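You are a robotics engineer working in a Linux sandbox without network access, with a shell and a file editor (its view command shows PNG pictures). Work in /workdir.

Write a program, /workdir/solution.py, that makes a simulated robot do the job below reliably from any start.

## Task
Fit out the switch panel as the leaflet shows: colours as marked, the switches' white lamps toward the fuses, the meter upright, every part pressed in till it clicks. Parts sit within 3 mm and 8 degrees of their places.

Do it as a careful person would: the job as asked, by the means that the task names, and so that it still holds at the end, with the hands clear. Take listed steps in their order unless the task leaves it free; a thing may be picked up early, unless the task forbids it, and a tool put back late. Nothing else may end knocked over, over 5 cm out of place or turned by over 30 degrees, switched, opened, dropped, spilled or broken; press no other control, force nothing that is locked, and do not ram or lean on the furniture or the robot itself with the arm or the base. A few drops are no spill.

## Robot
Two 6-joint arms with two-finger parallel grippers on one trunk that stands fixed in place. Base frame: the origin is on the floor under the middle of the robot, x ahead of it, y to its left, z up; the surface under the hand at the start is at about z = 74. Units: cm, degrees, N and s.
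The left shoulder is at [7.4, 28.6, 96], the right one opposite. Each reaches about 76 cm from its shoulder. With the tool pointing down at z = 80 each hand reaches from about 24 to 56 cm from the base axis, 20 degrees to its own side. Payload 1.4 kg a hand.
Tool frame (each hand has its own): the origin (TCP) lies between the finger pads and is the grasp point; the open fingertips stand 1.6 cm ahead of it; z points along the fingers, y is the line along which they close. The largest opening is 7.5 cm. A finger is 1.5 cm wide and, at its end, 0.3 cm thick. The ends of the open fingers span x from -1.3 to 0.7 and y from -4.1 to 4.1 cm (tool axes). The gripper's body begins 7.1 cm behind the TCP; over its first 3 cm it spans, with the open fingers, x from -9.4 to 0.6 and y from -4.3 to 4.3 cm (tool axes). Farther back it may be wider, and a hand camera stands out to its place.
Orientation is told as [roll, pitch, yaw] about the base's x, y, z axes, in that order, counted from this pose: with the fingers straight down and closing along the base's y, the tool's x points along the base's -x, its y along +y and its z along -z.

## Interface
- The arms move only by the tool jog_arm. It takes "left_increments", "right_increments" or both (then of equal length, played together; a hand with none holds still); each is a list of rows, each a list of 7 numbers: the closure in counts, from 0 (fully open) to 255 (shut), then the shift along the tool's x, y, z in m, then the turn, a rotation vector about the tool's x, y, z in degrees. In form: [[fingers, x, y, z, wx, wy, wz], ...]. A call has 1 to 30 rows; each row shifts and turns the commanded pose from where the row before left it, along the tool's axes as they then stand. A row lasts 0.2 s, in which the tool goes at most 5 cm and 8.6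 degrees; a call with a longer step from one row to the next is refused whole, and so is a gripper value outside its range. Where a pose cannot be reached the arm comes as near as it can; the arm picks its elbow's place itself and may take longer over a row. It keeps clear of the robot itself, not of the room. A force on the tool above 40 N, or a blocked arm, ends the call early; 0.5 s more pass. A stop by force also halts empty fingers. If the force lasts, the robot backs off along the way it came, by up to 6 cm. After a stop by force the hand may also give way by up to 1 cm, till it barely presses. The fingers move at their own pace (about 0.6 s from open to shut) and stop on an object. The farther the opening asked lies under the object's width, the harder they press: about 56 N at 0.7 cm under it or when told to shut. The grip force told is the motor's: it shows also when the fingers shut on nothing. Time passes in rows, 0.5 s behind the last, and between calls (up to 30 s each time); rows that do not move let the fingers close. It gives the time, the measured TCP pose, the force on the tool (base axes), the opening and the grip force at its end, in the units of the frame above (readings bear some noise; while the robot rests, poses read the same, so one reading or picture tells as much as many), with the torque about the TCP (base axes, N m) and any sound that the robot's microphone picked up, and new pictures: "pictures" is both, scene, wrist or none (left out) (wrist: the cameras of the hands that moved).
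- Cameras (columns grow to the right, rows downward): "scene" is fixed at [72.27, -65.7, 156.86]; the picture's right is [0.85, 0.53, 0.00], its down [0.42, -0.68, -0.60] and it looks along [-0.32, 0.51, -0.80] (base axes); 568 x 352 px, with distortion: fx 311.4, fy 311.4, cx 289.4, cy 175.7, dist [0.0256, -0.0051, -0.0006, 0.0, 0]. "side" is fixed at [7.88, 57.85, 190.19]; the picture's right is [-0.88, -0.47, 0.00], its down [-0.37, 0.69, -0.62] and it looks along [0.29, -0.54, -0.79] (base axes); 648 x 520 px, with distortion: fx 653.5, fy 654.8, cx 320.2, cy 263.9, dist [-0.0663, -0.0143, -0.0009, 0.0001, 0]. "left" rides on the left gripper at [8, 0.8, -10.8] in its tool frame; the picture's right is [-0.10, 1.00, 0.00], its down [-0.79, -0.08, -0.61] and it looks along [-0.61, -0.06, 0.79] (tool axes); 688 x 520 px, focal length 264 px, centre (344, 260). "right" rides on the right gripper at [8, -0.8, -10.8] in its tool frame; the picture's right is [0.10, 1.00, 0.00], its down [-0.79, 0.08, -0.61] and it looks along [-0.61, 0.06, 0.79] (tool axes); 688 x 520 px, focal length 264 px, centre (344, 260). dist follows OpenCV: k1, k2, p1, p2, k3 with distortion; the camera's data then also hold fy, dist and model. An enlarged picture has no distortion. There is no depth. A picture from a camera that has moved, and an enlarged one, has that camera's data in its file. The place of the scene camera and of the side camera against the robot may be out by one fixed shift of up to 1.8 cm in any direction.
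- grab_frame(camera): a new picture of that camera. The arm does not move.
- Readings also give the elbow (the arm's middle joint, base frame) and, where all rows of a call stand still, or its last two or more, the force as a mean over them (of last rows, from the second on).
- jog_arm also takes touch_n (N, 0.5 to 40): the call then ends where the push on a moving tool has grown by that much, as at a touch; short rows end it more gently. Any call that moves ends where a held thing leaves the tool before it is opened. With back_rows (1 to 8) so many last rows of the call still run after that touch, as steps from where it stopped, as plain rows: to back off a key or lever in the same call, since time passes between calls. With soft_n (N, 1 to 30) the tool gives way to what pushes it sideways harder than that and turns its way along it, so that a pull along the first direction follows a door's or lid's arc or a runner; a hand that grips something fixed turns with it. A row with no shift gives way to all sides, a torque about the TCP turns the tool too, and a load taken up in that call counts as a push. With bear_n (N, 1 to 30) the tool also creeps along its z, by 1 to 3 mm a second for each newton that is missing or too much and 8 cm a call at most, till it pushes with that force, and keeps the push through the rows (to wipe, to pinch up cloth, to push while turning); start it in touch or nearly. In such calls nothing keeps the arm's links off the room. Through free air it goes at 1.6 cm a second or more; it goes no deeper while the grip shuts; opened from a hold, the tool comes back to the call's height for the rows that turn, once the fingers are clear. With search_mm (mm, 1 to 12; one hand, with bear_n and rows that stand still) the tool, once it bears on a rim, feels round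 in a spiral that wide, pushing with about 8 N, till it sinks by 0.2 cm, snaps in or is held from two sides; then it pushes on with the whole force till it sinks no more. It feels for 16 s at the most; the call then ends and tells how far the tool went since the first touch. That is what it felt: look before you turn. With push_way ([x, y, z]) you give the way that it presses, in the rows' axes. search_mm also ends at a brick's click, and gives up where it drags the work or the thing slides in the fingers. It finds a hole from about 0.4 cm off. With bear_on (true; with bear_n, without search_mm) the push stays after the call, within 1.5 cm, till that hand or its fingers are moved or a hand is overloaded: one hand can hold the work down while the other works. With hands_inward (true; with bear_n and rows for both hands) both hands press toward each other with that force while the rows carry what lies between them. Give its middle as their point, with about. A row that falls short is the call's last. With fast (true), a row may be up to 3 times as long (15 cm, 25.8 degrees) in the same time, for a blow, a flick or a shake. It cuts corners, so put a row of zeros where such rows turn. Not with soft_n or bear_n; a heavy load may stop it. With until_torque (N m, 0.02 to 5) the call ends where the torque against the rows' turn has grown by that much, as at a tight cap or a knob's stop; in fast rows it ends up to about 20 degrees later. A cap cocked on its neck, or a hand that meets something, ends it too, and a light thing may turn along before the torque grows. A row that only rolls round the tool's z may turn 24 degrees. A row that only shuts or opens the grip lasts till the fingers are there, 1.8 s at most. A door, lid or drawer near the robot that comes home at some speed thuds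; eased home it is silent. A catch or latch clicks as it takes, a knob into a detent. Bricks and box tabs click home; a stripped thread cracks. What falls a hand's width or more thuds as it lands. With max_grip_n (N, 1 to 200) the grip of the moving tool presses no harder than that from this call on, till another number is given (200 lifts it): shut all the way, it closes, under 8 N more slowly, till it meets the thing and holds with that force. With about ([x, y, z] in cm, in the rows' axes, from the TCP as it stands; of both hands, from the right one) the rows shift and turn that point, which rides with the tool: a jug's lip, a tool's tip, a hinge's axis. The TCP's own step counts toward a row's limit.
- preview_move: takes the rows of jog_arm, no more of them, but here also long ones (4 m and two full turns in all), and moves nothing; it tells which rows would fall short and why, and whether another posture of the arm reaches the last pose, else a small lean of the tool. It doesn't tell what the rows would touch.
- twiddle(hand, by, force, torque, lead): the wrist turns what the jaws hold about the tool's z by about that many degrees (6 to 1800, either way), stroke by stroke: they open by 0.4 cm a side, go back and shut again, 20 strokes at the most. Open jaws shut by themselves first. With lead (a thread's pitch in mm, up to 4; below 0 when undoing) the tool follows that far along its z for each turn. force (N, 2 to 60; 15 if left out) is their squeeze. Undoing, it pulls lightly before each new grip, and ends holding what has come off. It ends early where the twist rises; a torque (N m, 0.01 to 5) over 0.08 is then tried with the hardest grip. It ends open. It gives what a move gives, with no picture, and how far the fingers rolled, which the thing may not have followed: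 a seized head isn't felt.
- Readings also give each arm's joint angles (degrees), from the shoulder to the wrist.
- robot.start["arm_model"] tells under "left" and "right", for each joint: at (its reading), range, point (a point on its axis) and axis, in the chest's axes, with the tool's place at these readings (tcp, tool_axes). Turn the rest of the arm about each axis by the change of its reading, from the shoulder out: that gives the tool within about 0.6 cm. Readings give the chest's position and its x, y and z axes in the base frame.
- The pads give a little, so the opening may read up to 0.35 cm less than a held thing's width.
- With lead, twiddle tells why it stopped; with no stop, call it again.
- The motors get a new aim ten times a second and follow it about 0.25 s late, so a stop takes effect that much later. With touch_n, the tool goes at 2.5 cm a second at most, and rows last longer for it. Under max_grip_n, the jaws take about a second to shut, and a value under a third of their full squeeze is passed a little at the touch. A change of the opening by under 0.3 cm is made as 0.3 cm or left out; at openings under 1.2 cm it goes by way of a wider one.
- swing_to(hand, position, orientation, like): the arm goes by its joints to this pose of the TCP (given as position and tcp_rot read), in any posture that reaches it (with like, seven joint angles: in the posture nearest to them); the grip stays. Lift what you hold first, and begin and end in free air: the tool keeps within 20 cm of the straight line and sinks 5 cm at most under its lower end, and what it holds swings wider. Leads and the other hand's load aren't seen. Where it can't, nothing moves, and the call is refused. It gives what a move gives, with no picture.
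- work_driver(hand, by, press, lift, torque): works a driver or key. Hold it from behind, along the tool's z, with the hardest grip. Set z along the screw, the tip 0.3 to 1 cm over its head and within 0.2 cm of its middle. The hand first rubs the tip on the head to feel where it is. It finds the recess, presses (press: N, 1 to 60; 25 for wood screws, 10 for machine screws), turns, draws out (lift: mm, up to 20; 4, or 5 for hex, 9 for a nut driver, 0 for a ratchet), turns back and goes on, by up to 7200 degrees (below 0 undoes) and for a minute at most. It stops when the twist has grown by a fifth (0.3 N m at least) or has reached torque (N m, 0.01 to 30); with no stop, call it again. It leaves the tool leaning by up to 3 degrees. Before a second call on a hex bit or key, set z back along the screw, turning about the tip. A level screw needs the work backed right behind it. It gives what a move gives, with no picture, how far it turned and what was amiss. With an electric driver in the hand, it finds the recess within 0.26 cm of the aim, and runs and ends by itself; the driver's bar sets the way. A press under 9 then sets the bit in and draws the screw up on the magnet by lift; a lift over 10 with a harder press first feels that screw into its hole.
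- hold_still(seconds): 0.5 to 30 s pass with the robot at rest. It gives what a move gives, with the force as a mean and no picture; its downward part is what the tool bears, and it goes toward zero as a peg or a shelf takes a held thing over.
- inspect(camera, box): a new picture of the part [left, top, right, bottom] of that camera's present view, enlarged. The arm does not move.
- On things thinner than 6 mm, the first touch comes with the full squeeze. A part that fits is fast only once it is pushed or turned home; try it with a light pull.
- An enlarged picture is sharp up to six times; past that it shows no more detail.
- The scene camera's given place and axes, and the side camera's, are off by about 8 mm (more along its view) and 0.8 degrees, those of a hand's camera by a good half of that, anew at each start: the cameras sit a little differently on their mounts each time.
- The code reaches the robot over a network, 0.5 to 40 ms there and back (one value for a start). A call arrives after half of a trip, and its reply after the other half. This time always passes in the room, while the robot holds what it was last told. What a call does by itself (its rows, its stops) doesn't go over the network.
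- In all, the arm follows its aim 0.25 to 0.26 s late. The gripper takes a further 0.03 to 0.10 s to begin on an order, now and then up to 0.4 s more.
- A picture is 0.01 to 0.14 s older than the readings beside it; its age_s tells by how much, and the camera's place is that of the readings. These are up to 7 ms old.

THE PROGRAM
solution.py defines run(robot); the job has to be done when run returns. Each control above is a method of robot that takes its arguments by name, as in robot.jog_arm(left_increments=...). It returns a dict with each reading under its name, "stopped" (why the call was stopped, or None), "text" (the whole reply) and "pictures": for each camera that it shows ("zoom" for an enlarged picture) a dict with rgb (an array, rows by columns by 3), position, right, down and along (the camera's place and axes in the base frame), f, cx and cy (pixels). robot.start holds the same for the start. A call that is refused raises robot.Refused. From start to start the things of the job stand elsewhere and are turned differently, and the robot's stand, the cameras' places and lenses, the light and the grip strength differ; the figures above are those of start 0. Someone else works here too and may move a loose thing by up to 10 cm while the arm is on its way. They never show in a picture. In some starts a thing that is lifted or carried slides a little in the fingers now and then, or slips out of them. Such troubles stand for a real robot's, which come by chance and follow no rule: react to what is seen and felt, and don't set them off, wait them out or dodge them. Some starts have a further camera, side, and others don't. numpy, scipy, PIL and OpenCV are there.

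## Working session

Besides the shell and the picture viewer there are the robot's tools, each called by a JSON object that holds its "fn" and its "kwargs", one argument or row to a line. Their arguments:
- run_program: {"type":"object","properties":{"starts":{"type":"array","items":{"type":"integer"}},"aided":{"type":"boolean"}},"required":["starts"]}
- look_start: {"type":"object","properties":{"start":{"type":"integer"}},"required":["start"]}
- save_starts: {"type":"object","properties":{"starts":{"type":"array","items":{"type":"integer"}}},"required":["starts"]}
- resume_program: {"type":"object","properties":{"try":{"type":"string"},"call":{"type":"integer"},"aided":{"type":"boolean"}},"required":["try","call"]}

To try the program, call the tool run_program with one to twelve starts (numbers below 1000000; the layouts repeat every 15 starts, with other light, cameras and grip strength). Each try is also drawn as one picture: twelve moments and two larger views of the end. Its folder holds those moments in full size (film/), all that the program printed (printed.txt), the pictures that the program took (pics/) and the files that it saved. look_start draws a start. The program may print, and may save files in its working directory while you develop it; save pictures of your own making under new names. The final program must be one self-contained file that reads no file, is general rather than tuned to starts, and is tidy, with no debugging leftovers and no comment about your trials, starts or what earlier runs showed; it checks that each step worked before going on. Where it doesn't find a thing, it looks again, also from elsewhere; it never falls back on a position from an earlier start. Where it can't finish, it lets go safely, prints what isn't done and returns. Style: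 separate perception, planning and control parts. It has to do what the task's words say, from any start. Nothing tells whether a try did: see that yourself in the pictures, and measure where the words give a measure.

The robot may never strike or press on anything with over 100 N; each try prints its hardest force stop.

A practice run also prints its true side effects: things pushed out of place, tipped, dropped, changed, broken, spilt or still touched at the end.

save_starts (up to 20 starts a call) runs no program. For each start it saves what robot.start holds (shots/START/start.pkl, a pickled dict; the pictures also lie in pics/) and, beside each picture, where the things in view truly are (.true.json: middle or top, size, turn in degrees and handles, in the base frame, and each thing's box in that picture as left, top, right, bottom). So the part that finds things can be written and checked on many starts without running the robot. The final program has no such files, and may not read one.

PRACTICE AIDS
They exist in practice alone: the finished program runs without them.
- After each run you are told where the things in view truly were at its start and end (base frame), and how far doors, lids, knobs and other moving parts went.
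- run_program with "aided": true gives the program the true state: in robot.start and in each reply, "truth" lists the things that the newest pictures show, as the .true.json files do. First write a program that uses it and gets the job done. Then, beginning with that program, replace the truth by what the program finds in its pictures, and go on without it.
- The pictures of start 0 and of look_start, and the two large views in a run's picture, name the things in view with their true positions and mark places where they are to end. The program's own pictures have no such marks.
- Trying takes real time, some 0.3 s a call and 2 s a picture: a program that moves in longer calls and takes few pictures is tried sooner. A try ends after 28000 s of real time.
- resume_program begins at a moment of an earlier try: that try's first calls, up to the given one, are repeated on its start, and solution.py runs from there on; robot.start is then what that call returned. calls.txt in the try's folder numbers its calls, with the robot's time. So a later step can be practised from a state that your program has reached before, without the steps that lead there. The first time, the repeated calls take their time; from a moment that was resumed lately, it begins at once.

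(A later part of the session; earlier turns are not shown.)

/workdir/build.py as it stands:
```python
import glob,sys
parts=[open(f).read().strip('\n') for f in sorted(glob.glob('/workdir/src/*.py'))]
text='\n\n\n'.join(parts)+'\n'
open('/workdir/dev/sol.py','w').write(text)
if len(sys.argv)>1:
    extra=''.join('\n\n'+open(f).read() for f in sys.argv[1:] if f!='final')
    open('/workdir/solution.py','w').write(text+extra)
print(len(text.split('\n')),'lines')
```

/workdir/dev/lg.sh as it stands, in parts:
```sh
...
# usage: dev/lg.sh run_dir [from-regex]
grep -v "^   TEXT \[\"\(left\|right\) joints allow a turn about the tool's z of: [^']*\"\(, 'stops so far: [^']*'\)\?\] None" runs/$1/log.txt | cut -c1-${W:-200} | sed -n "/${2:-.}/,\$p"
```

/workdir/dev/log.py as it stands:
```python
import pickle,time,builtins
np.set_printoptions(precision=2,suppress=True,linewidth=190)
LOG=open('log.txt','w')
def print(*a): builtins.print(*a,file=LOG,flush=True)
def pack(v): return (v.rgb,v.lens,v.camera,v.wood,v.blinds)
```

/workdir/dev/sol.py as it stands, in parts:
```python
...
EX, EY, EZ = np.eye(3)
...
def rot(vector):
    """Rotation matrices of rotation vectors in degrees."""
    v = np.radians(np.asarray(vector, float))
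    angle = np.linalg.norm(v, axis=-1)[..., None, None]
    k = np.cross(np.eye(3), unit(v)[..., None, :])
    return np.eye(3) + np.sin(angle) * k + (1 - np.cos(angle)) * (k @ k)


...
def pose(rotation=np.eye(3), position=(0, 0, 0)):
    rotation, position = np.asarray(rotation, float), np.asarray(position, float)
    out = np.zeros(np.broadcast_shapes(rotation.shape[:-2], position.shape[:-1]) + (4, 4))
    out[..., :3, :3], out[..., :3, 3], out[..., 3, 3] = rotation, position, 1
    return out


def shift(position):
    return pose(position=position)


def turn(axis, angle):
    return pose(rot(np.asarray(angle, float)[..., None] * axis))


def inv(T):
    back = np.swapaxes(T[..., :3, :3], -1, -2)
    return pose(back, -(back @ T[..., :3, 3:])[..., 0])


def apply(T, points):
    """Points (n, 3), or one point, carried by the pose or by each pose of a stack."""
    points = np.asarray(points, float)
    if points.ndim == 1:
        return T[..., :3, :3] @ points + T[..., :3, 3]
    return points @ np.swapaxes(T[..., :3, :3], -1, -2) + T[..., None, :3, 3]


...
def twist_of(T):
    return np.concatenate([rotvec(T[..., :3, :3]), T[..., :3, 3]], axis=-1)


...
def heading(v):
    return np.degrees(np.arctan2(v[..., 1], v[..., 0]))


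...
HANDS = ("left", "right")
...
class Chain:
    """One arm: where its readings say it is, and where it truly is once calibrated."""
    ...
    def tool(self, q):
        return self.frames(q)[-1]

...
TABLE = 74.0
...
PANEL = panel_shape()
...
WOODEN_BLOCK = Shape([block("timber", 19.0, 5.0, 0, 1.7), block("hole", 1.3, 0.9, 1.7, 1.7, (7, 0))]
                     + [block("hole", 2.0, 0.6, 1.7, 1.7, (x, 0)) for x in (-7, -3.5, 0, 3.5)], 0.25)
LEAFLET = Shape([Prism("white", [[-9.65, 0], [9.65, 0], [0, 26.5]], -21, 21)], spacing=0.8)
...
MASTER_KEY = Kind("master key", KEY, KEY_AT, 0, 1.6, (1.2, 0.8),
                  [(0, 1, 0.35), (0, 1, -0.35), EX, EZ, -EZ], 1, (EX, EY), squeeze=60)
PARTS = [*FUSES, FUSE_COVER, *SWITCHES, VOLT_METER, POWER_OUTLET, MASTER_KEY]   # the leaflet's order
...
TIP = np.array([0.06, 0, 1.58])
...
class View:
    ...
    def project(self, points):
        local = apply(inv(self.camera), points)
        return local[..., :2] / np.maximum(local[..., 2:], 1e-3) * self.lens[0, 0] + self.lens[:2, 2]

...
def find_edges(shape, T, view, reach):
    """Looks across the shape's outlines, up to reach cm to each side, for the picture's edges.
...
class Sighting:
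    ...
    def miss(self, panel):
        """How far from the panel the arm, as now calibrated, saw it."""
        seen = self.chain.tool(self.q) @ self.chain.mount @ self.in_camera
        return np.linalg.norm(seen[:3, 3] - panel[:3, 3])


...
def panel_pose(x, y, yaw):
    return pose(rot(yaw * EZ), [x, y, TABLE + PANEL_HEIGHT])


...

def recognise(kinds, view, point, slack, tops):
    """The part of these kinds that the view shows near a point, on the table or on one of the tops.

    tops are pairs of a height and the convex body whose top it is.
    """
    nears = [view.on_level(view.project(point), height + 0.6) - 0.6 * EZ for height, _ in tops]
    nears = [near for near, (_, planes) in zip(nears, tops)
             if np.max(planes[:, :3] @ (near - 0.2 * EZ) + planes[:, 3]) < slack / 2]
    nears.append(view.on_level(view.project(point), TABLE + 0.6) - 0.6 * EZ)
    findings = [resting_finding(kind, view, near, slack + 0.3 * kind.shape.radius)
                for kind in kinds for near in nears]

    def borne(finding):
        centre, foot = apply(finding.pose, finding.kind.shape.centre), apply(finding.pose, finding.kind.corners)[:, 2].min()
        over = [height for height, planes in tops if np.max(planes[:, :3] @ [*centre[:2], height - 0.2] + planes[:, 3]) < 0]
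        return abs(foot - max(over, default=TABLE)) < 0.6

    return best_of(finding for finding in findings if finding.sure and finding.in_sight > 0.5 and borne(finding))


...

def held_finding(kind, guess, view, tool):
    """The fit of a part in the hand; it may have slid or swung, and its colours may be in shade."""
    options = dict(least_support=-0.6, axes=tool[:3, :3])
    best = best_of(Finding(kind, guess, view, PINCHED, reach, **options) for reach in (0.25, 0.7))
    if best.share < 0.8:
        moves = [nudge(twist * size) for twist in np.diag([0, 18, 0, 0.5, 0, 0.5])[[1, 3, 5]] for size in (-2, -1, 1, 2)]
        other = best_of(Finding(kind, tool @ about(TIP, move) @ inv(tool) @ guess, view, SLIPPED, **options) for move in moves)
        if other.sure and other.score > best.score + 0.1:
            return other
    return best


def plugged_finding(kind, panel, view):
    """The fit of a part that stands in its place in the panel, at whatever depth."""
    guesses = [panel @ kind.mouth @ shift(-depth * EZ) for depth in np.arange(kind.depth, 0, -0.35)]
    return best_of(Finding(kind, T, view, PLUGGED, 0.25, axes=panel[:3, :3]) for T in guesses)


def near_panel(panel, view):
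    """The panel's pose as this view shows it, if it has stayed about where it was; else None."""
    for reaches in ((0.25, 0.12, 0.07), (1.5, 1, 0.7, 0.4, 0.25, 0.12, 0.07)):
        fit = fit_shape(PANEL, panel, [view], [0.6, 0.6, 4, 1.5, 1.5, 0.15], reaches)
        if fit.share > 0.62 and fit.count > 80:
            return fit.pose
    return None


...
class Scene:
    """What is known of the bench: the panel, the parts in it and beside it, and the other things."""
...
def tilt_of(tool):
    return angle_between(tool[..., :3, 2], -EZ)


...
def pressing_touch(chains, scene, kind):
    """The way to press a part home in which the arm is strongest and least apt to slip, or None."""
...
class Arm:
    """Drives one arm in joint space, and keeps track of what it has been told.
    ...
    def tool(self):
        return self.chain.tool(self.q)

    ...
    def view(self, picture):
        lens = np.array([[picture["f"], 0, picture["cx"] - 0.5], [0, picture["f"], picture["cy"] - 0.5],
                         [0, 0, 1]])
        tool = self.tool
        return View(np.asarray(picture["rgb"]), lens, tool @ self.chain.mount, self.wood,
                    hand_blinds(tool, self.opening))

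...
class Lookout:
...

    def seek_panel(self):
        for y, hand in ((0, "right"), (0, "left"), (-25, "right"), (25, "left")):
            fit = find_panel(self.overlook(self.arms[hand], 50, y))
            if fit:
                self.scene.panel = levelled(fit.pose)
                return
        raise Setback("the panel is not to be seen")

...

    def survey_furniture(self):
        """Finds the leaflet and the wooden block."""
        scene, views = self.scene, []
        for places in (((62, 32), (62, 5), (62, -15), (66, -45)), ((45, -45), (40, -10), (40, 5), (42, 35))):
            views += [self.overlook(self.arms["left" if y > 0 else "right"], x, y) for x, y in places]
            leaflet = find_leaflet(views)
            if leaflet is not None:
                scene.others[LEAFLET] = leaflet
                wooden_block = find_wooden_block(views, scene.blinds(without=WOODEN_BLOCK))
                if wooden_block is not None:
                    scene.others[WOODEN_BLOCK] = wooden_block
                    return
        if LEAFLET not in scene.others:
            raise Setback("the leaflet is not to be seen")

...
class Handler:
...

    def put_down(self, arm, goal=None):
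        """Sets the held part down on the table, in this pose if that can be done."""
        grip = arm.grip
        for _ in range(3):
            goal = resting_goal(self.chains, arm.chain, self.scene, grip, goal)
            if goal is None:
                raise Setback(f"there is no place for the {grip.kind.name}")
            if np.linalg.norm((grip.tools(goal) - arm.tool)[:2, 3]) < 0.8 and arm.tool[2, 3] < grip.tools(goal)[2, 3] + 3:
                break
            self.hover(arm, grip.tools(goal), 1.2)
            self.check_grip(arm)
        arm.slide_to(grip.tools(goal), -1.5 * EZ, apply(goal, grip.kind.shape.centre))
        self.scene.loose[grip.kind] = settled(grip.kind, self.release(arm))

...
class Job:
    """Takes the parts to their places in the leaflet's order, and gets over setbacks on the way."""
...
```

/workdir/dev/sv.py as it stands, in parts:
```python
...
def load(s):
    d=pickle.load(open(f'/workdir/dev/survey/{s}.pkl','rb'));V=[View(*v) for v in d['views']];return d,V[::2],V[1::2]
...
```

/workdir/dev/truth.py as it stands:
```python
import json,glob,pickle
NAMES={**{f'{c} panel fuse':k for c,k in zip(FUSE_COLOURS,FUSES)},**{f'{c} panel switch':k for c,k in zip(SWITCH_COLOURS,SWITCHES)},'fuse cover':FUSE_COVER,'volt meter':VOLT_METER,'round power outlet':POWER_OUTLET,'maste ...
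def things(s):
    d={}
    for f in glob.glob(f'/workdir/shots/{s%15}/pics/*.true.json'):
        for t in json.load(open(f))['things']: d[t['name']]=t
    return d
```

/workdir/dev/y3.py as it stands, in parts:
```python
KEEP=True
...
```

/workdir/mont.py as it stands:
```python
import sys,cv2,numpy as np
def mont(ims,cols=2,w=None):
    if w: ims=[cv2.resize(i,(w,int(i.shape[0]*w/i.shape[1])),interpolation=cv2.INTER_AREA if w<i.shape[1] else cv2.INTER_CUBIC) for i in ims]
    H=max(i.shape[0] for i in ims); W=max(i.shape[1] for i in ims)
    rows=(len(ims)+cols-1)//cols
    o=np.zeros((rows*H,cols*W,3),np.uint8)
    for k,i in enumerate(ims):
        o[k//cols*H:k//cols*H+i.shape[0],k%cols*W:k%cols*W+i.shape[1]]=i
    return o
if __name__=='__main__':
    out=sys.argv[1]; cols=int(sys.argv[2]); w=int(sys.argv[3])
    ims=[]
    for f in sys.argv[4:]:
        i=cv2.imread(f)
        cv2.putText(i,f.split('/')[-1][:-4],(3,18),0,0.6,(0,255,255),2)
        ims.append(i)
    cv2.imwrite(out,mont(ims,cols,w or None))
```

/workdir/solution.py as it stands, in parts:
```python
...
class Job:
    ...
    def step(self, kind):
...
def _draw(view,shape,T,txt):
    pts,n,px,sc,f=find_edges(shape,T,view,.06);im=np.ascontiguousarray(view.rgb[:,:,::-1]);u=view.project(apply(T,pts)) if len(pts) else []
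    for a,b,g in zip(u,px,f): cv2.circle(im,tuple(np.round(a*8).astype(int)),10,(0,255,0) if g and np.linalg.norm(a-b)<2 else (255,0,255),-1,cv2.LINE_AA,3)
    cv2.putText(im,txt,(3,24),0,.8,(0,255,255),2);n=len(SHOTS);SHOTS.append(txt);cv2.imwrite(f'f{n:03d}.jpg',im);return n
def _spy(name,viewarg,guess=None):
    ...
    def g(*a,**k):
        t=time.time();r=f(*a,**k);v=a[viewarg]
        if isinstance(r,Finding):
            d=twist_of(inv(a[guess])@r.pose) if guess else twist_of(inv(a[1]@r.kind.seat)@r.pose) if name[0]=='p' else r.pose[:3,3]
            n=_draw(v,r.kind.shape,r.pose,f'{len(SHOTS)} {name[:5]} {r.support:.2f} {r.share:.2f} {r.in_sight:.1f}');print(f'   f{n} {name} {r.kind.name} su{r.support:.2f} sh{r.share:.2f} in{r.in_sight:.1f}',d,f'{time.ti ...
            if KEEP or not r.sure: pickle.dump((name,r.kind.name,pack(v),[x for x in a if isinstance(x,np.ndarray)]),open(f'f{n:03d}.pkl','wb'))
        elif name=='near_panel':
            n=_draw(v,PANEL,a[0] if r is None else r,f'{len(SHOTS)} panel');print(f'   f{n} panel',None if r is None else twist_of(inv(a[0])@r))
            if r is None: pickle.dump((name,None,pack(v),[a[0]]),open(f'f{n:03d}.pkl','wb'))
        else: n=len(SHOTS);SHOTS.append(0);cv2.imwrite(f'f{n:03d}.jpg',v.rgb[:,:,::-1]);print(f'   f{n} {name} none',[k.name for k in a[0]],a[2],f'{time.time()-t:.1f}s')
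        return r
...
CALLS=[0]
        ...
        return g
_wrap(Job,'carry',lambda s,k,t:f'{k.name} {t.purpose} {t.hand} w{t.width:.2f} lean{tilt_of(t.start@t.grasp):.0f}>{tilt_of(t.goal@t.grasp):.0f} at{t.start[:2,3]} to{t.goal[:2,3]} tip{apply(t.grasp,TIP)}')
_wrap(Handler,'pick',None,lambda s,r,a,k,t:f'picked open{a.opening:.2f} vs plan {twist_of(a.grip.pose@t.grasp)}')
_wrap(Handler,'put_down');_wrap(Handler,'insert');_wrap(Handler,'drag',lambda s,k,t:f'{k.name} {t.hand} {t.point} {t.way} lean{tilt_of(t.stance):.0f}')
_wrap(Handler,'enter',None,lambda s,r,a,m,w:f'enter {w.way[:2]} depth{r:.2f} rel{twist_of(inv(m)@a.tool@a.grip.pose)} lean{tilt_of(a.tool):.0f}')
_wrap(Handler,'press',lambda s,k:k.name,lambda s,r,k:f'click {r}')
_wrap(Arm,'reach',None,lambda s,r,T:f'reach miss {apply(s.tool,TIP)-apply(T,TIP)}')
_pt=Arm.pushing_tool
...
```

View /workdir/v/a.png

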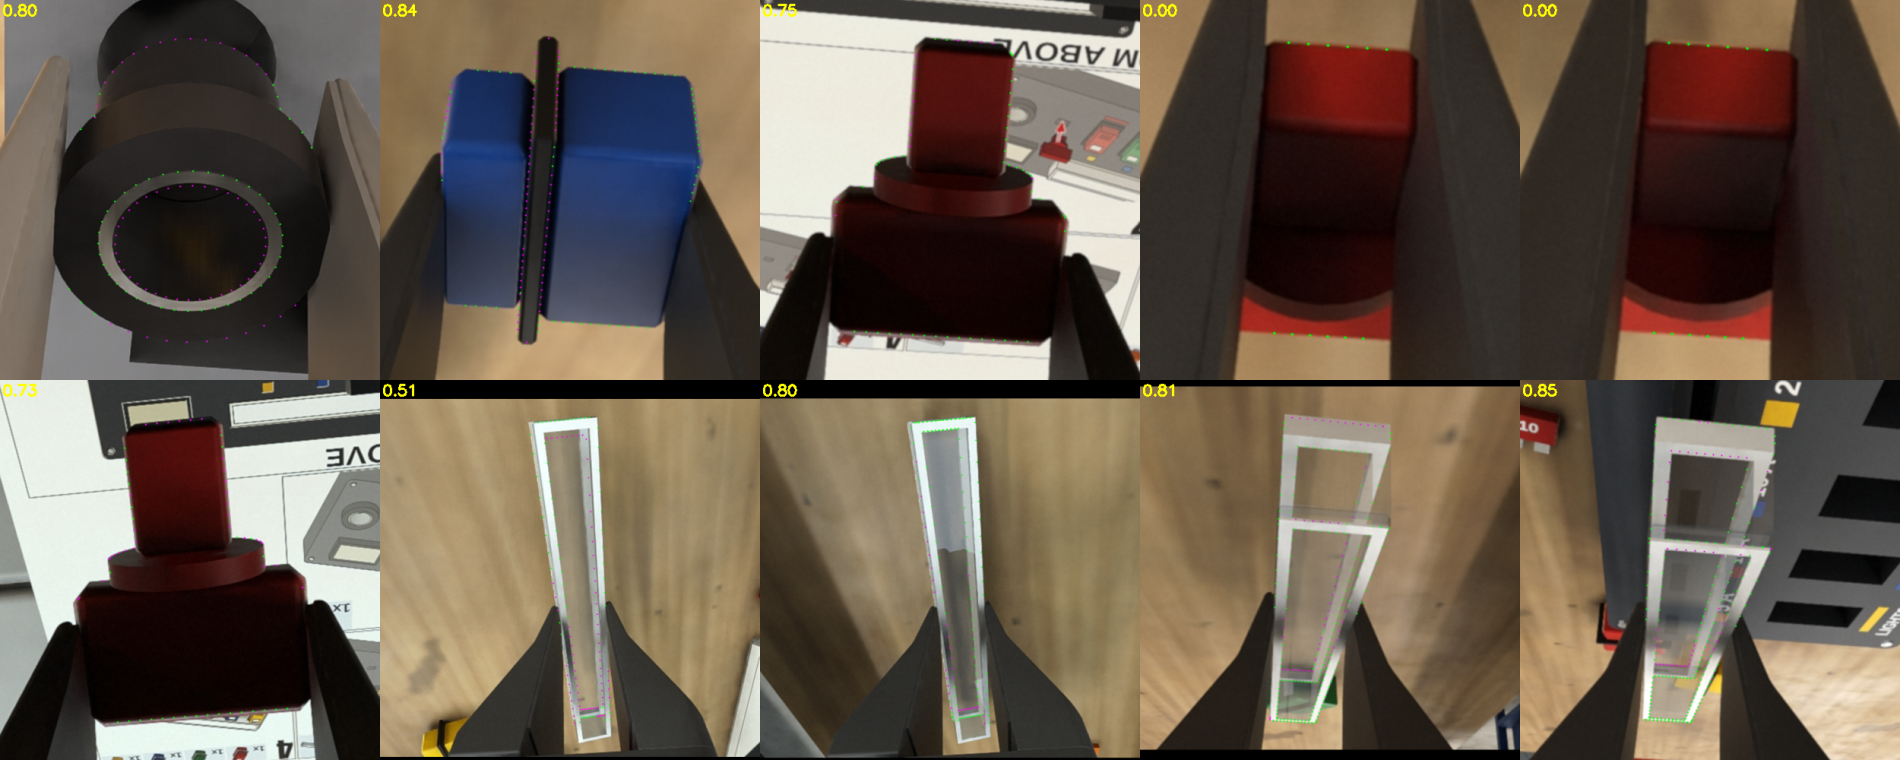

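```bash
cd /workdir && cat > dev/spy.py <<'EOF'
import traceback,re
SHOTS=[];T0=time.time();CLOCK=[0];KEEP=False;CALLS=[0];WAIT=[0]
def _draw(view,shape,T,txt):
    pts,n,px,sc,f=find_edges(shape,T,view,.06);im=np.ascontiguousarray(view.rgb[:,:,::-1]);u=view.project(apply(T,pts)) if len(pts) else []
    for a,b,g in zip(u,px,f): cv2.circle(im,tuple(np.round(a*8).astype(int)),10,(0,255,0) if g and np.linalg.norm(a-b)<2 else (255,0,255),-1,cv2.LINE_AA,3)
    cv2.putText(im,txt,(3,500),0,.8,(0,255,255),2);n=len(SHOTS);SHOTS.append(txt);cv2.imwrite(f'f{n:03d}.jpg',im,[1,80]);return n
def _spy(name,viewarg,guess=None):
    f=globals()[name]
    def g(*a,**k):
        t=time.time();r=f(*a,**k);v=a[viewarg]
        if isinstance(r,Finding):
            d=twist_of(inv(a[guess])@r.pose) if guess else twist_of(inv(a[1]@r.kind.seat)@r.pose) if name[0]=='p' else np.r_[r.pose[2,:3],r.pose[:3,3]]
            n=_draw(v,r.kind.shape,r.pose,f'{name[:5]} {r.support:.2f} {r.share:.2f} {r.in_sight:.1f}');print(f'   f{n} {name[:5]} {r.kind.name} su{r.support:.2f} sh{r.share:.2f} in{r.in_sight:.1f}',d,'' if r.sure else 'UNSURE')
            if KEEP or not r.sure or r.share<.8: pickle.dump((name,r.kind.name,pack(v),[x for x in a if isinstance(x,np.ndarray)]),open(f'f{n:03d}.pkl','wb'))
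        elif name=='near_panel':
            n=_draw(v,PANEL,a[0] if r is None else r,'panel');print(f'   f{n} panel','UNSURE' if r is None else twist_of(inv(a[0])@r))
            if r is None: pickle.dump((name,None,pack(v),[a[0]]),open(f'f{n:03d}.pkl','wb'))
        else:
            n=len(SHOTS);SHOTS.append(0);cv2.imwrite(f'f{n:03d}.jpg',v.rgb[:,:,::-1],[1,80]);print(f'   f{n} {name} none',[k.name for k in a[0]],a[2])
            pickle.dump((name,[k.name for k in a[0]],pack(v),a[2:]),open(f'f{n:03d}.pkl','wb'))
        return r
    globals()[name]=g
_spy('track',2,1);_spy('held_finding',2,1);_spy('plugged_finding',2);_spy('near_panel',1);_spy('recognise',1)
def stamp(): return f'[{CLOCK[0]:.0f}s c{CALLS[0]} r{time.time()-T0:.0f} p{time.process_time():.0f}]'
def _wrap(cls,name,info=lambda *a:'',after=None):
    f=getattr(cls,name)
    def g(self,*a,**k):
        if info: print(stamp(),name,info(self,*a))
        r=f(self,*a,**k)
        if after: print('   ->',after(self,r,*a))
        return r
    setattr(cls,name,g)
class Counted:
    def __init__(s,r): s._r=r
    def __getattr__(s,n):
        f=getattr(s._r,n)
        if n in('start','Refused'): return f
        def g(**k):
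            r=f(**k);CALLS[0]+=1;CLOCK[0]=r.get('time',CLOCK[0])
            x=[l[:150] for l in r['text'].split('\n') if l and not l.startswith(('left_','right_','chest','time','stops so')) and 'joints allow a turn' not in l]
            if n=='jog_arm' and x: print('   TEXT',x)
            return r
        return g
def state(J):
    sc=J.scene;nm=lambda d:{k.name:v for k,v in d.items()}
    return dict(panel=sc.panel,loose=nm(sc.loose),fitted=nm(sc.fitted),lost=nm(sc.lost),others=[sc.others.get(LEAFLET),sc.others.get(WOODEN_BLOCK)],surveyed=sc.surveyed,done=[k.name for k in J.done],clicked=[k.name for k in J.clicked],active=J.lookout.active and J.lookout.active.hand,
        arms={h:dict(errors=a.chain.errors,wood=a.wood,closure=a.closure,aim=a.aim,given=a.chain.given_mount,foot=a.chain.foot,grip=a.grip and (a.grip.kind.name,a.grip.pose,a.grip.width,a.grip.opening)) for h,a in J.arms.items()})
STATES={}
_att=Job.attempt
def _attempt(J,step,*a):
    STATES[CALLS[0]]=state(J);pickle.dump(STATES,open('states.pkl','wb'))
    def logged(*a):
        try: step(*a)
        except Exception as e:
            if not isinstance(e,Setback): print('EXCEPTION',traceback.format_exc())
            raise
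    print(stamp(),'STEP',step.__name__,*[getattr(x,'name',x) for x in a])
    return _att(J,logged,*a)
Job.attempt=_attempt
_wrap(Job,'carry',lambda s,k,t:f'{k.name} {t.purpose} {t.hand} w{t.width:.2f} lean{tilt_of(t.start@t.grasp):.0f}>{tilt_of(t.goal@t.grasp):.0f} at{t.start[:2,3]} to{t.goal[:2,3]} tip{apply(t.grasp,TIP)}')
_wrap(Job,'fit',None,lambda s,r,k:f'RESULT {k.name} done={k in s.done} clicked={k in s.clicked} presses={s.presses[k]} proud={s.scene.fitted[k][2,3]-k.seat[2,3] if k in s.scene.fitted else 9:.2f} panel{s.scene.panel[:2,3]} {heading(s.scene.panel[:3,0]):.1f}')
_wrap(Handler,'pick',None,lambda s,r,a,k,t:f'picked open{a.opening:.2f} vs plan {twist_of(a.grip.pose@t.grasp)}')
_wrap(Handler,'put_down');_wrap(Handler,'insert');_wrap(Handler,'drag',lambda s,k,t:f'{k.name} {t.hand} {t.point} {t.way} lean{tilt_of(t.stance):.0f}')
_wrap(Handler,'enter',None,lambda s,r,a,m,w:f'enter {w.way[:2]} depth{r:.2f} rel{twist_of(inv(m)@a.tool@a.grip.pose)} lean{tilt_of(a.tool):.0f}')
_wrap(Lookout,'seek',lambda s,k,*a:f'{len(k)} {a}',lambda s,r,k,*a:f'missing {[x.name for x in k if x not in s.scene.loose]}')
_wrap(Lookout,'seek_panel');_wrap(Lookout,'survey_furniture',after=lambda s,r:[T[:2,3] for T in s.scene.others.values()])
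PUSH=[]
_pt=Arm.pushing_tool
def _pt2(s,F,p):
    r=_pt(s,F,p);PUSH.append(f'{np.linalg.norm(F):.0f}:{apply(r,TIP)[2]:.2f}');return r
Arm.pushing_tool=_pt2
_bd=Arm.bear_down
def _bd2(s,t,p,tr):
    PUSH.clear();c=s.clicks
    try: _bd(s,t,p,tr)
    finally: print(f'   press {s.hand} lean{tilt_of(t.stance):.0f} str{t.strength:.0f} top{p[2]:.2f} travel{tr:.2f} clicks{s.clicks-c}',*PUSH)
Arm.bear_down=_bd2
_re=Arm.reach
def _re2(s,T,**k):
    _re(s,T,**k);m=apply(s.tool,TIP)-apply(T,TIP)
    if np.linalg.norm(m)>.2: print('   reach miss',m)
Arm.reach=_re2
_cal=calibrate;LASTCAL=[]
def calibrate(sightings,panel):
    r=_cal(sightings,panel);LASTCAL[:]=sightings
    if len(sightings)==20: print('   calib miss',np.array([s.miss(r) for s in sightings]),r[:2,3])
    return r
_run=run
def run(robot):
    try: _run(Counted(robot))
    finally: print(stamp(),'END')
EOF
cat > dev/t3.py <<'EOF'
from dv import *
exec(open('truth.py').read())
def true_scene(s,rng):
    d=things(s);p=d['switch panel'];sc=Scene();sc.panel=panel_pose(*p['centre'][:2],p['yaw']);sc.surveyed=True
    for n,k in NAMES.items():
        if n not in d: print('missing',n);continue
        t=d[n];r=k.rests[1+rng.integers(2)] if 'switch' in n else k.rests[0]
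        if 'switch' in n: T=turn(EZ,t['yaw']+90-heading(r[:3,1]))@r
        else: T=turn(EZ,t['yaw']-heading(r[:3,0]))@r
        sc.loose[k]=shift([*t['centre'][:2],TABLE])@T
    if 'fuse block' in d: t=d['fuse block'];sc.others[WOODEN_BLOCK]=pose(rot(t['yaw']*EZ),[*t['centre'][:2],TABLE])
    t=d.get('panel leaflet',dict(centre=[81,p['centre'][1]],yaw=-92));sc.others[LEAFLET]=pose(rot((t['yaw']+90)*EZ)@rot(90*EX),[*t['centre'][:2],TABLE])
    return sc
if __name__=='__main__':
  for s in map(int,sys.argv[1:]):
    st=pickle.load(open(f'/workdir/shots/{s}/start.pkl','rb'));ch=[Chain(st,h) for h in HANDS];sc=true_scene(s,np.random.default_rng(s));B=[];t=time.time()
    for k in PARTS:
        sc.loose.pop(k,None);sc.fitted[k]=shift(.6*EZ)@k.seat;pr=pressing_touch(ch,sc,k)
        B.append('NONE' if pr is None else f'{pr.hand[0]}{tilt_of(pr.stance):.0f}:{pr.strength:.0f}'+(f'x{abs(pr.stance[:3,0]@sc.panel[:3,0]):.1f}' if k.flat or k is MASTER_KEY else ''))
        sc.fitted[k]=k.seat
    print(s,sc.panel[:2,3],round(time.time()-t),*B,flush=True)
EOF
python3 build.py && cd dev && python3 t3.py 0 1 2 3 4 5 6 7 8 9 10 11 12 13 14
```

```text
2500 lines
0 [ 48.5 -10. ] 2 l25:25x0.0 r20:26x0.1 r15:27x0.0 r11:28x0.1 r18:27 l10:28 r9:29 r8:31 r7:32 r9:30 r5:33 r1:33x0.0
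1 [ 48.5 -10. ] 2 l25:25x0.0 r20:26x0.1 r15:27x0.0 r11:28x0.1 r18:27 l10:28 r9:29 r8:31 r7:32 r9:30 r5:33 r1:33x0.0
2 [ 48.5 -15. ] 2 r19:26x0.1 r15:27x0.0 r11:28x0.1 r8:29x0.1 r15:28 r9:30 r8:31 r7:32 r6:33 r8:30 r5:33 r1:33x0.0
3 [ 48.5 -10. ] 2 l25:25x0.0 r20:26x0.1 r15:27x0.0 r11:28x0.1 r18:27 l10:28 r9:29 r8:31 r7:32 r9:30 r5:33 r1:33x0.0
4 [53.5  5. ] 2 l20:26x0.1 l22:25x0.0 l26:25x0.1 l29:24x0.1 l25:25 l8:30 l10:29 l11:28 l23:26 r27:24 r10:27 r22:26x0.0
5 [48.5 10. ] 2 l7:29x0.0 l8:29x0.1 l11:28x0.1 l15:27x0.0 l11:29 l6:33 l6:33 l7:32 l7:31 l21:26 r10:28 l8:29x0.1
6 [ 48.5 -15. ] 2 r19:26x0.1 r15:27x0.0 r11:28x0.1 r8:29x0.1 r15:28 r9:30 r8:31 r7:32 r6:33 r8:30 r5:33 r1:33x0.0
7 [48.5 -5. ] 2 l18:27x0.0 l23:26x0.1 r22:26x0.0 r17:27x0.0 r24:25 l9:30 l10:28 r9:29 r9:30 r9:29 r7:33 r3:31x0.0
8 [ 48.5 -15. ] 2 r19:26x0.1 r15:27x0.0 r11:28x0.1 r8:29x0.1 r15:28 r9:30 r8:31 r7:32 r6:33 r8:30 r5:33 r1:33x0.0
9 [ 48.5 -15. ] 2 r19:26x0.1 r15:27x0.0 r11:28x0.1 r8:29x0.1 r15:28 r9:30 r8:31 r7:32 r6:33 r8:30 r5:33 r1:33x0.0
10 [ 48.5 -15. ] 2 r19:26x0.1 r15:27x0.0 r11:28x0.1 r8:29x0.1 r15:28 r9:30 r8:31 r7:32 r6:33 r8:30 r5:33 r1:33x0.0
11 [ 48.5 -10. ] 2 l25:25x0.0 r20:26x0.1 r15:27x0.0 r11:28x0.1 r18:27 l10:28 r9:29 r8:31 r7:32 r9:30 r5:33 r1:33x0.0
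12 [48.5  0. ] 2 l15:28x0.0 l17:27x0.0 l21:26x0.0 r23:26x0.1 l20:26 l7:32 l9:30 l8:29 r9:28 r11:28 r7:32 r7:30x0.0
13 [ 48.5 -15. ] 2 r19:26x0.1 r15:27x0.0 r11:28x0.1 r8:29x0.1 r15:28 r9:30 r8:31 r7:32 r6:33 r8:30 r5:33 r1:33x0.0
14 [48.5 -5. ] 2 l18:27x0.0 l23:26x0.1 r22:26x0.0 r17:27x0.0 r24:25 l9:30 l10:28 r9:29 r9:30 r9:29 r7:33 r3:31x0.0
```

```bash
cd /workdir && python3 build.py dev/log.py dev/spy.py && (nohup bash -c 'for i in $(seq 1 8); do sleep 120; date; ps -eo pcpu,rss,etime,cmd --sort=-pcpu | head -8 | cut -c1-120; done' > /tmp/mon.txt 2>&1 &) ; df -h /workdir | tail -1; du -sh runs
```

```text
2500 lines
/dev/vda        252G  5.1G   77G   7% /
2.4G	runs
```

{"fn": "run_program", "kwargs": {
  "starts": [0,2,4,5,7,12]
}}

```text
start 0: the program ran to its end; ended at 4277 s after 1710 calls; force stops 2, the hardest at 40 N; side effects: none; picture: runs/024_start0/film.png
truly, at the start (base frame, cm): yellow panel switch middle [40.3, 19.5, 75.2], turned -166.0 degrees; orange panel fuse middle [60.8, -14.7, 74.2], turned 112.0 degrees; blue panel switch middle [34.3, -2.0, 75.2], turned 66.0 degrees; red panel fuse middle [66.6, -45.4, 74.2], turned 127.0 degrees; green panel switch middle [49.9, 25.4, 75.2], turned 95.0 degrees; blue panel fuse middle [47.5, -31.6, 74.2], turned 180.0 degrees; red panel switch middle [63.3, 0.7, 75.2], turned -47.0 degrees; yellow panel fuse middle [29.2, -27.2, 74.2], turned -131.0 degrees; volt meter middle [36.2, -38.8, 75.4], turned 109.0 degrees; round power outlet middle [46.8, -46.1, 75.5], turned -113.0 degrees; master key middle [53.5, -32.0, 74.9], turned -1.0 degrees; fuse cover middle [65.6, 18.2, 75.2], turned -97.0 degrees; switch panel middle [48.5, -10.0, 76.4], turned -90.0 degrees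; fuse block middle [57.5, -36.2, 74.8], turned -90.0 degrees
truly, at the end (base frame, cm): yellow panel switch middle [46.1, 0.5, 77.6], turned -89.0 degrees; orange panel fuse middle [51.1, 0.4, 78.5], turned 91.0 degrees; blue panel switch middle [46.2, -3.5, 77.6], turned -89.0 degrees; red panel fuse middle [37.6, -29.4, 74.2], turned 35.0 degrees; green panel switch middle [46.3, -7.5, 77.6], turned -89.0 degrees; blue panel fuse middle [52.3, -7.4, 79.2], turned 92.0 degrees; red panel switch middle [46.3, -11.5, 77.6], turned -89.0 degrees; yellow panel fuse middle [52.3, -11.4, 78.8], turned 91.0 degrees; volt meter middle [52.0, -18.7, 77.4], turned -89.0 degrees; round power outlet middle [46.5, -20.5, 77.4], turned -5.0 degrees; master key middle [46.4, -15.8, 78.1], turned 91.0 degrees; fuse cover middle [65.6, 18.2, 75.2], turned -97.0 degrees

start 2: the program ran to its end; ended at 4541 s after 1791 calls; force stops 1, the hardest at 42 N; side effects: none; picture: runs/024_start2/film.png
truly, at the start (base frame, cm): yellow panel switch middle [56.7, 5.5, 75.2], turned -40.0 degrees; orange panel fuse middle [48.7, -61.4, 74.2], turned -22.0 degrees; blue panel switch middle [48.2, 4.8, 75.2], turned 83.0 degrees; red panel fuse middle [28.9, -30.5, 74.2], turned 55.0 degrees; green panel switch middle [65.3, -11.8, 75.2], turned 14.0 degrees; blue panel fuse middle [67.0, -17.6, 74.2], turned -96.0 degrees; red panel switch middle [55.2, 18.1, 75.2], turned -148.0 degrees; yellow panel fuse middle [34.0, -41.6, 74.2], turned 137.0 degrees; volt meter middle [40.0, -56.1, 75.4], turned 45.0 degrees; round power outlet middle [48.5, -38.7, 75.5], turned -19.0 degrees; master key middle [62.1, -25.3, 74.9], turned 123.0 degrees; fuse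 cover middle [63.2, 0.7, 75.2], turned -98.0 degrees; switch panel middle [48.5, -15.0, 76.4], turned -90.0 degrees; fuse block middle [57.5, -41.2, 74.8], turned -90.0 degrees
truly, at the end (base frame, cm): yellow panel switch middle [46.3, -4.5, 77.6], turned -90.0 degrees; orange panel fuse middle [52.3, -4.6, 78.8], turned 90.0 degrees; blue panel switch middle [46.3, -8.5, 77.5], turned -90.0 degrees; red panel fuse middle [51.7, -8.5, 79.2], turned 88.0 degrees; green panel switch middle [46.2, -12.5, 77.6], turned -90.0 degrees; blue panel fuse middle [52.2, -12.6, 78.8], turned -90.0 degrees; red panel switch middle [46.2, -16.5, 77.6], turned -90.0 degrees; yellow panel fuse middle [52.2, -16.6, 78.8], turned 89.0 degrees; volt meter middle [51.7, -23.9, 77.4], turned -90.0 degrees; round power outlet middle [46.1, -25.7, 77.4], turned 74.0 degrees; master key middle [46.1, -20.8, 78.1], turned 89.0 degrees; fuse cover middle [37.6, 27.4, 75.2], turned -98.0 degrees

start 4: the program ran to its end; ended at 7090 s after 2721 calls; force stops 0; side effects: panel fuse pump on the floor; picture: runs/024_start4/film.png
truly, at the start (base frame, cm): yellow panel switch middle [33.3, 17.5, 75.2], turned -158.0 degrees; orange panel fuse middle [53.8, -33.8, 74.2], turned 161.0 degrees; blue panel switch middle [70.3, 35.8, 75.2], turned -164.0 degrees; red panel fuse middle [51.0, -24.6, 74.2], turned -85.0 degrees; green panel switch middle [56.4, 26.0, 75.2], turned -107.0 degrees; blue panel fuse middle [75.3, -29.1, 74.2], turned -145.0 degrees; red panel switch middle [43.7, 29.0, 75.2], turned 136.0 degrees; yellow panel fuse middle [70.2, -20.4, 74.2], turned 34.0 degrees; volt meter middle [65.4, -1.8, 75.4], turned -129.0 degrees; round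 power outlet middle [41.1, -2.7, 75.5], turned 147.0 degrees; master key middle [61.8, -39.7, 74.9], turned -40.0 degrees; fuse cover middle [70.0, 15.8, 75.2], turned 96.0 degrees; switch panel middle [53.5, 5.0, 76.4], turned -90.0 degrees
truly, at the end (base frame, cm): yellow panel switch middle [51.2, 15.5, 77.6], turned -90.0 degrees; orange panel fuse middle [57.2, 15.5, 79.3], turned 92.0 degrees; blue panel switch middle [70.3, 35.8, 75.2], turned -164.0 degrees; red panel fuse middle [-0.6, 25.0, 0.2], turned -116.0 degrees; green panel switch middle [51.2, 7.5, 77.6], turned -90.0 degrees; blue panel fuse middle [57.0, 7.5, 79.3], turned 90.0 degrees; red panel switch middle [51.2, 3.5, 77.5], turned -90.0 degrees; yellow panel fuse middle [57.2, 3.5, 78.8], turned 91.0 degrees; volt meter middle [56.8, -3.8, 77.5], turned -90.0 degrees; round power outlet middle [51.2, -5.6, 77.3], turned 39.0 degrees; master key middle [51.2, -0.9, 78.1], turned 90.0 degrees; fuse cover middle [72.4, 16.5, 75.2], turned 119.0 degrees

start 5: the program ran to its end; ended at 4177 s after 1618 calls; force stops 0; side effects: none; picture: runs/024_start5/film.png
truly, at the start (base frame, cm): yellow panel switch middle [36.2, 30.2, 75.2], turned -84.0 degrees; orange panel fuse middle [36.8, -14.9, 74.2], turned 42.0 degrees; blue panel switch middle [47.4, 36.1, 75.2], turned -45.0 degrees; red panel fuse middle [57.1, 13.3, 74.2], turned -82.0 degrees; green panel switch middle [62.1, 24.6, 75.2], turned 60.0 degrees; blue panel fuse middle [35.5, 11.5, 74.2], turned 28.0 degrees; red panel switch middle [62.4, 11.7, 75.2], turned 146.0 degrees; yellow panel fuse middle [77.2, -15.2, 74.2], turned -108.0 degrees; volt meter middle [32.8, -3.5, 75.4],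 turned -125.0 degrees; round power outlet middle [43.9, -29.1, 75.5], turned -79.0 degrees; master key middle [61.4, -1.8, 74.9], turned -55.0 degrees; fuse cover middle [60.5, 44.0, 75.2], turned 119.0 degrees; switch panel middle [48.5, 10.0, 76.4], turned -90.0 degrees
truly, at the end (base frame, cm): yellow panel switch middle [46.2, 20.6, 77.6], turned -89.0 degrees; orange panel fuse middle [52.2, 20.6, 78.8], turned 91.0 degrees; blue panel switch middle [46.2, 16.6, 77.6], turned -89.0 degrees; red panel fuse middle [57.1, 13.3, 74.2], turned -82.0 degrees; green panel switch middle [46.3, 12.6, 77.6], turned -89.0 degrees; blue panel fuse middle [52.3, 12.6, 78.8], turned 91.0 degrees; red panel switch middle [46.3, 8.6, 77.6], turned -89.0 degrees; yellow panel fuse middle [52.3, 8.6, 79.1], turned 92.0 degrees; volt meter middle [52.0, 1.4, 77.4], turned -89.0 degrees; round power outlet middle [46.4, -0.5, 77.4], turned -63.0 degrees; master key middle [46.4, 4.3, 78.1], turned 90.0 degrees; fuse cover middle [60.5, 44.0, 75.2], turned 119.0 degrees
solution.py:2137: RuntimeWarning: Mean of empty slice.
  if arm and np.linalg.norm(arm.framing().eye - points.mean(axis=0)) < 25 and np.mean(
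  ret = um.true_divide(
solution.py:1987: RuntimeWarning: Mean of empty slice.
  q = gazes(arm.chain, points.mean(axis=0), distances, elevations, range(0, 360, 30))
solution.py:1990: RuntimeWarning: Mean of empty slice.
  shares = in_sight(arm.chain, q, points, blinds, arm.opening, arm.framing()).mean(axis=1)
solution.py:2142: RuntimeWarning: Mean of empty slice.
  ways = apply(arm.chain.tool(q), arm.chain.mount[:3, 3]) - points.mean(axis=0)

start 7: the program ran to its end; ended at 4304 s after 1667 calls; force stops 2, the hardest at 40 N; side effects: none; picture: runs/024_start7/film.png
truly, at the start (base frame, cm): yellow panel switch middle [49.7, 20.0, 75.2], turned -4.0 degrees; orange panel fuse middle [34.7, -14.9, 74.2], turned 170.0 degrees; blue panel switch middle [64.2, -4.9, 75.2], turned 22.0 degrees; red panel fuse middle [58.1, 0.0, 74.2], turned -11.0 degrees; green panel switch middle [28.8, 17.0, 75.2], turned 133.0 degrees; blue panel fuse middle [65.1, -13.0, 74.2], turned 56.0 degrees; red panel switch middle [54.3, 14.2, 75.2], turned 90.0 degrees; yellow panel fuse middle [37.4, -20.7, 74.2], turned -63.0 degrees; volt meter middle [64.5, -31.3, 75.4], turned -180.0 degrees; round power outlet middle [32.4, -36.9, 75.5], turned -83.0 degrees; master key middle [49.2, -29.9, 74.9], turned 14.0 degrees; fuse cover middle [60.4, 29.7, 75.2], turned -96.0 degrees; switch panel middle [48.5, -5.0, 76.4], turned -90.0 degrees; fuse block middle [57.5, -31.2, 74.8], turned -90.0 degrees
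truly, at the end (base frame, cm): yellow panel switch middle [45.1, 2.0, 77.6], turned -117.0 degrees; orange panel fuse middle [50.4, -0.8, 78.9], turned 62.0 degrees; blue panel switch middle [43.3, -1.6, 77.6], turned -117.0 degrees; red panel fuse middle [40.9, -17.8, 75.8], turned 154.0 degrees; green panel switch middle [41.4, -5.1, 77.6], turned -117.0 degrees; blue panel fuse middle [25.0, -13.8, 74.2], turned -58.0 degrees; red panel switch middle [39.6, -8.7, 77.5], turned -117.0 degrees; yellow panel fuse middle [44.9, -11.4, 78.8], turned -118.0 degrees; volt meter middle [41.2, -17.8, 77.5], turned -117.0 degrees; round power outlet middle [35.4, -16.8, 77.3], turned 167.0 degrees; master key middle [37.6, -12.5, 78.1], turned 63.0 degrees; fuse cover middle [60.4, 29.7, 75.2], turned -96.0 degrees

start 12: the program ran to its end; ended at 4977 s after 1984 calls; force stops 0; side effects: none; picture: runs/024_start12/film.png
truly, at the start (base frame, cm): yellow panel switch middle [45.0, 35.9, 75.2], turned -96.0 degrees; orange panel fuse middle [75.1, -23.1, 74.2], turned -43.0 degrees; blue panel switch middle [34.2, 9.4, 75.2], turned -107.0 degrees; red panel fuse middle [46.3, -21.5, 74.2], turned -130.0 degrees; green panel switch middle [38.0, 18.5, 75.2], turned 63.0 degrees; blue panel fuse middle [42.3, -33.2, 74.2], turned -174.0 degrees; red panel switch middle [60.8, 8.7, 75.2], turned 68.0 degrees; yellow panel fuse middle [50.8, -35.9, 74.2], turned 122.0 degrees; volt meter middle [64.3, -0.2, 75.4], turned 28.0 degrees; round power outlet middle [32.1, -17.8, 75.5], turned 0.0 degrees; master key middle [59.0, -7.1, 74.9], turned -152.0 degrees; fuse cover middle [57.2, 24.5, 75.2], turned -18.0 degrees; switch panel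 middle [48.5, 0.0, 76.4], turned -90.0 degrees; fuse block middle [57.5, -26.2, 74.8], turned -90.0 degrees
truly, at the end (base frame, cm): yellow panel switch middle [46.5, 10.5, 77.6], turned -90.0 degrees; orange panel fuse middle [15.9, -30.0, 74.2], turned -31.0 degrees; blue panel switch middle [46.5, 6.5, 77.6], turned -90.0 degrees; red panel fuse middle [15.5, -26.4, 74.2], turned -30.0 degrees; green panel switch middle [46.4, 2.5, 77.6], turned -90.0 degrees; blue panel fuse middle [35.4, 28.6, 74.2], turned -179.0 degrees; red panel switch middle [46.4, -1.5, 77.5], turned -90.0 degrees; yellow panel fuse middle [52.4, -1.5, 79.3], turned 91.0 degrees; volt meter middle [52.0, -8.8, 77.4], turned -90.0 degrees; round power outlet middle [46.4, -10.6, 77.3], turned -93.0 degrees; master key middle [46.4, -5.8, 78.1], turned 89.0 degrees; fuse cover middle [57.2, 24.5, 75.2], turned -18.0 degrees
```

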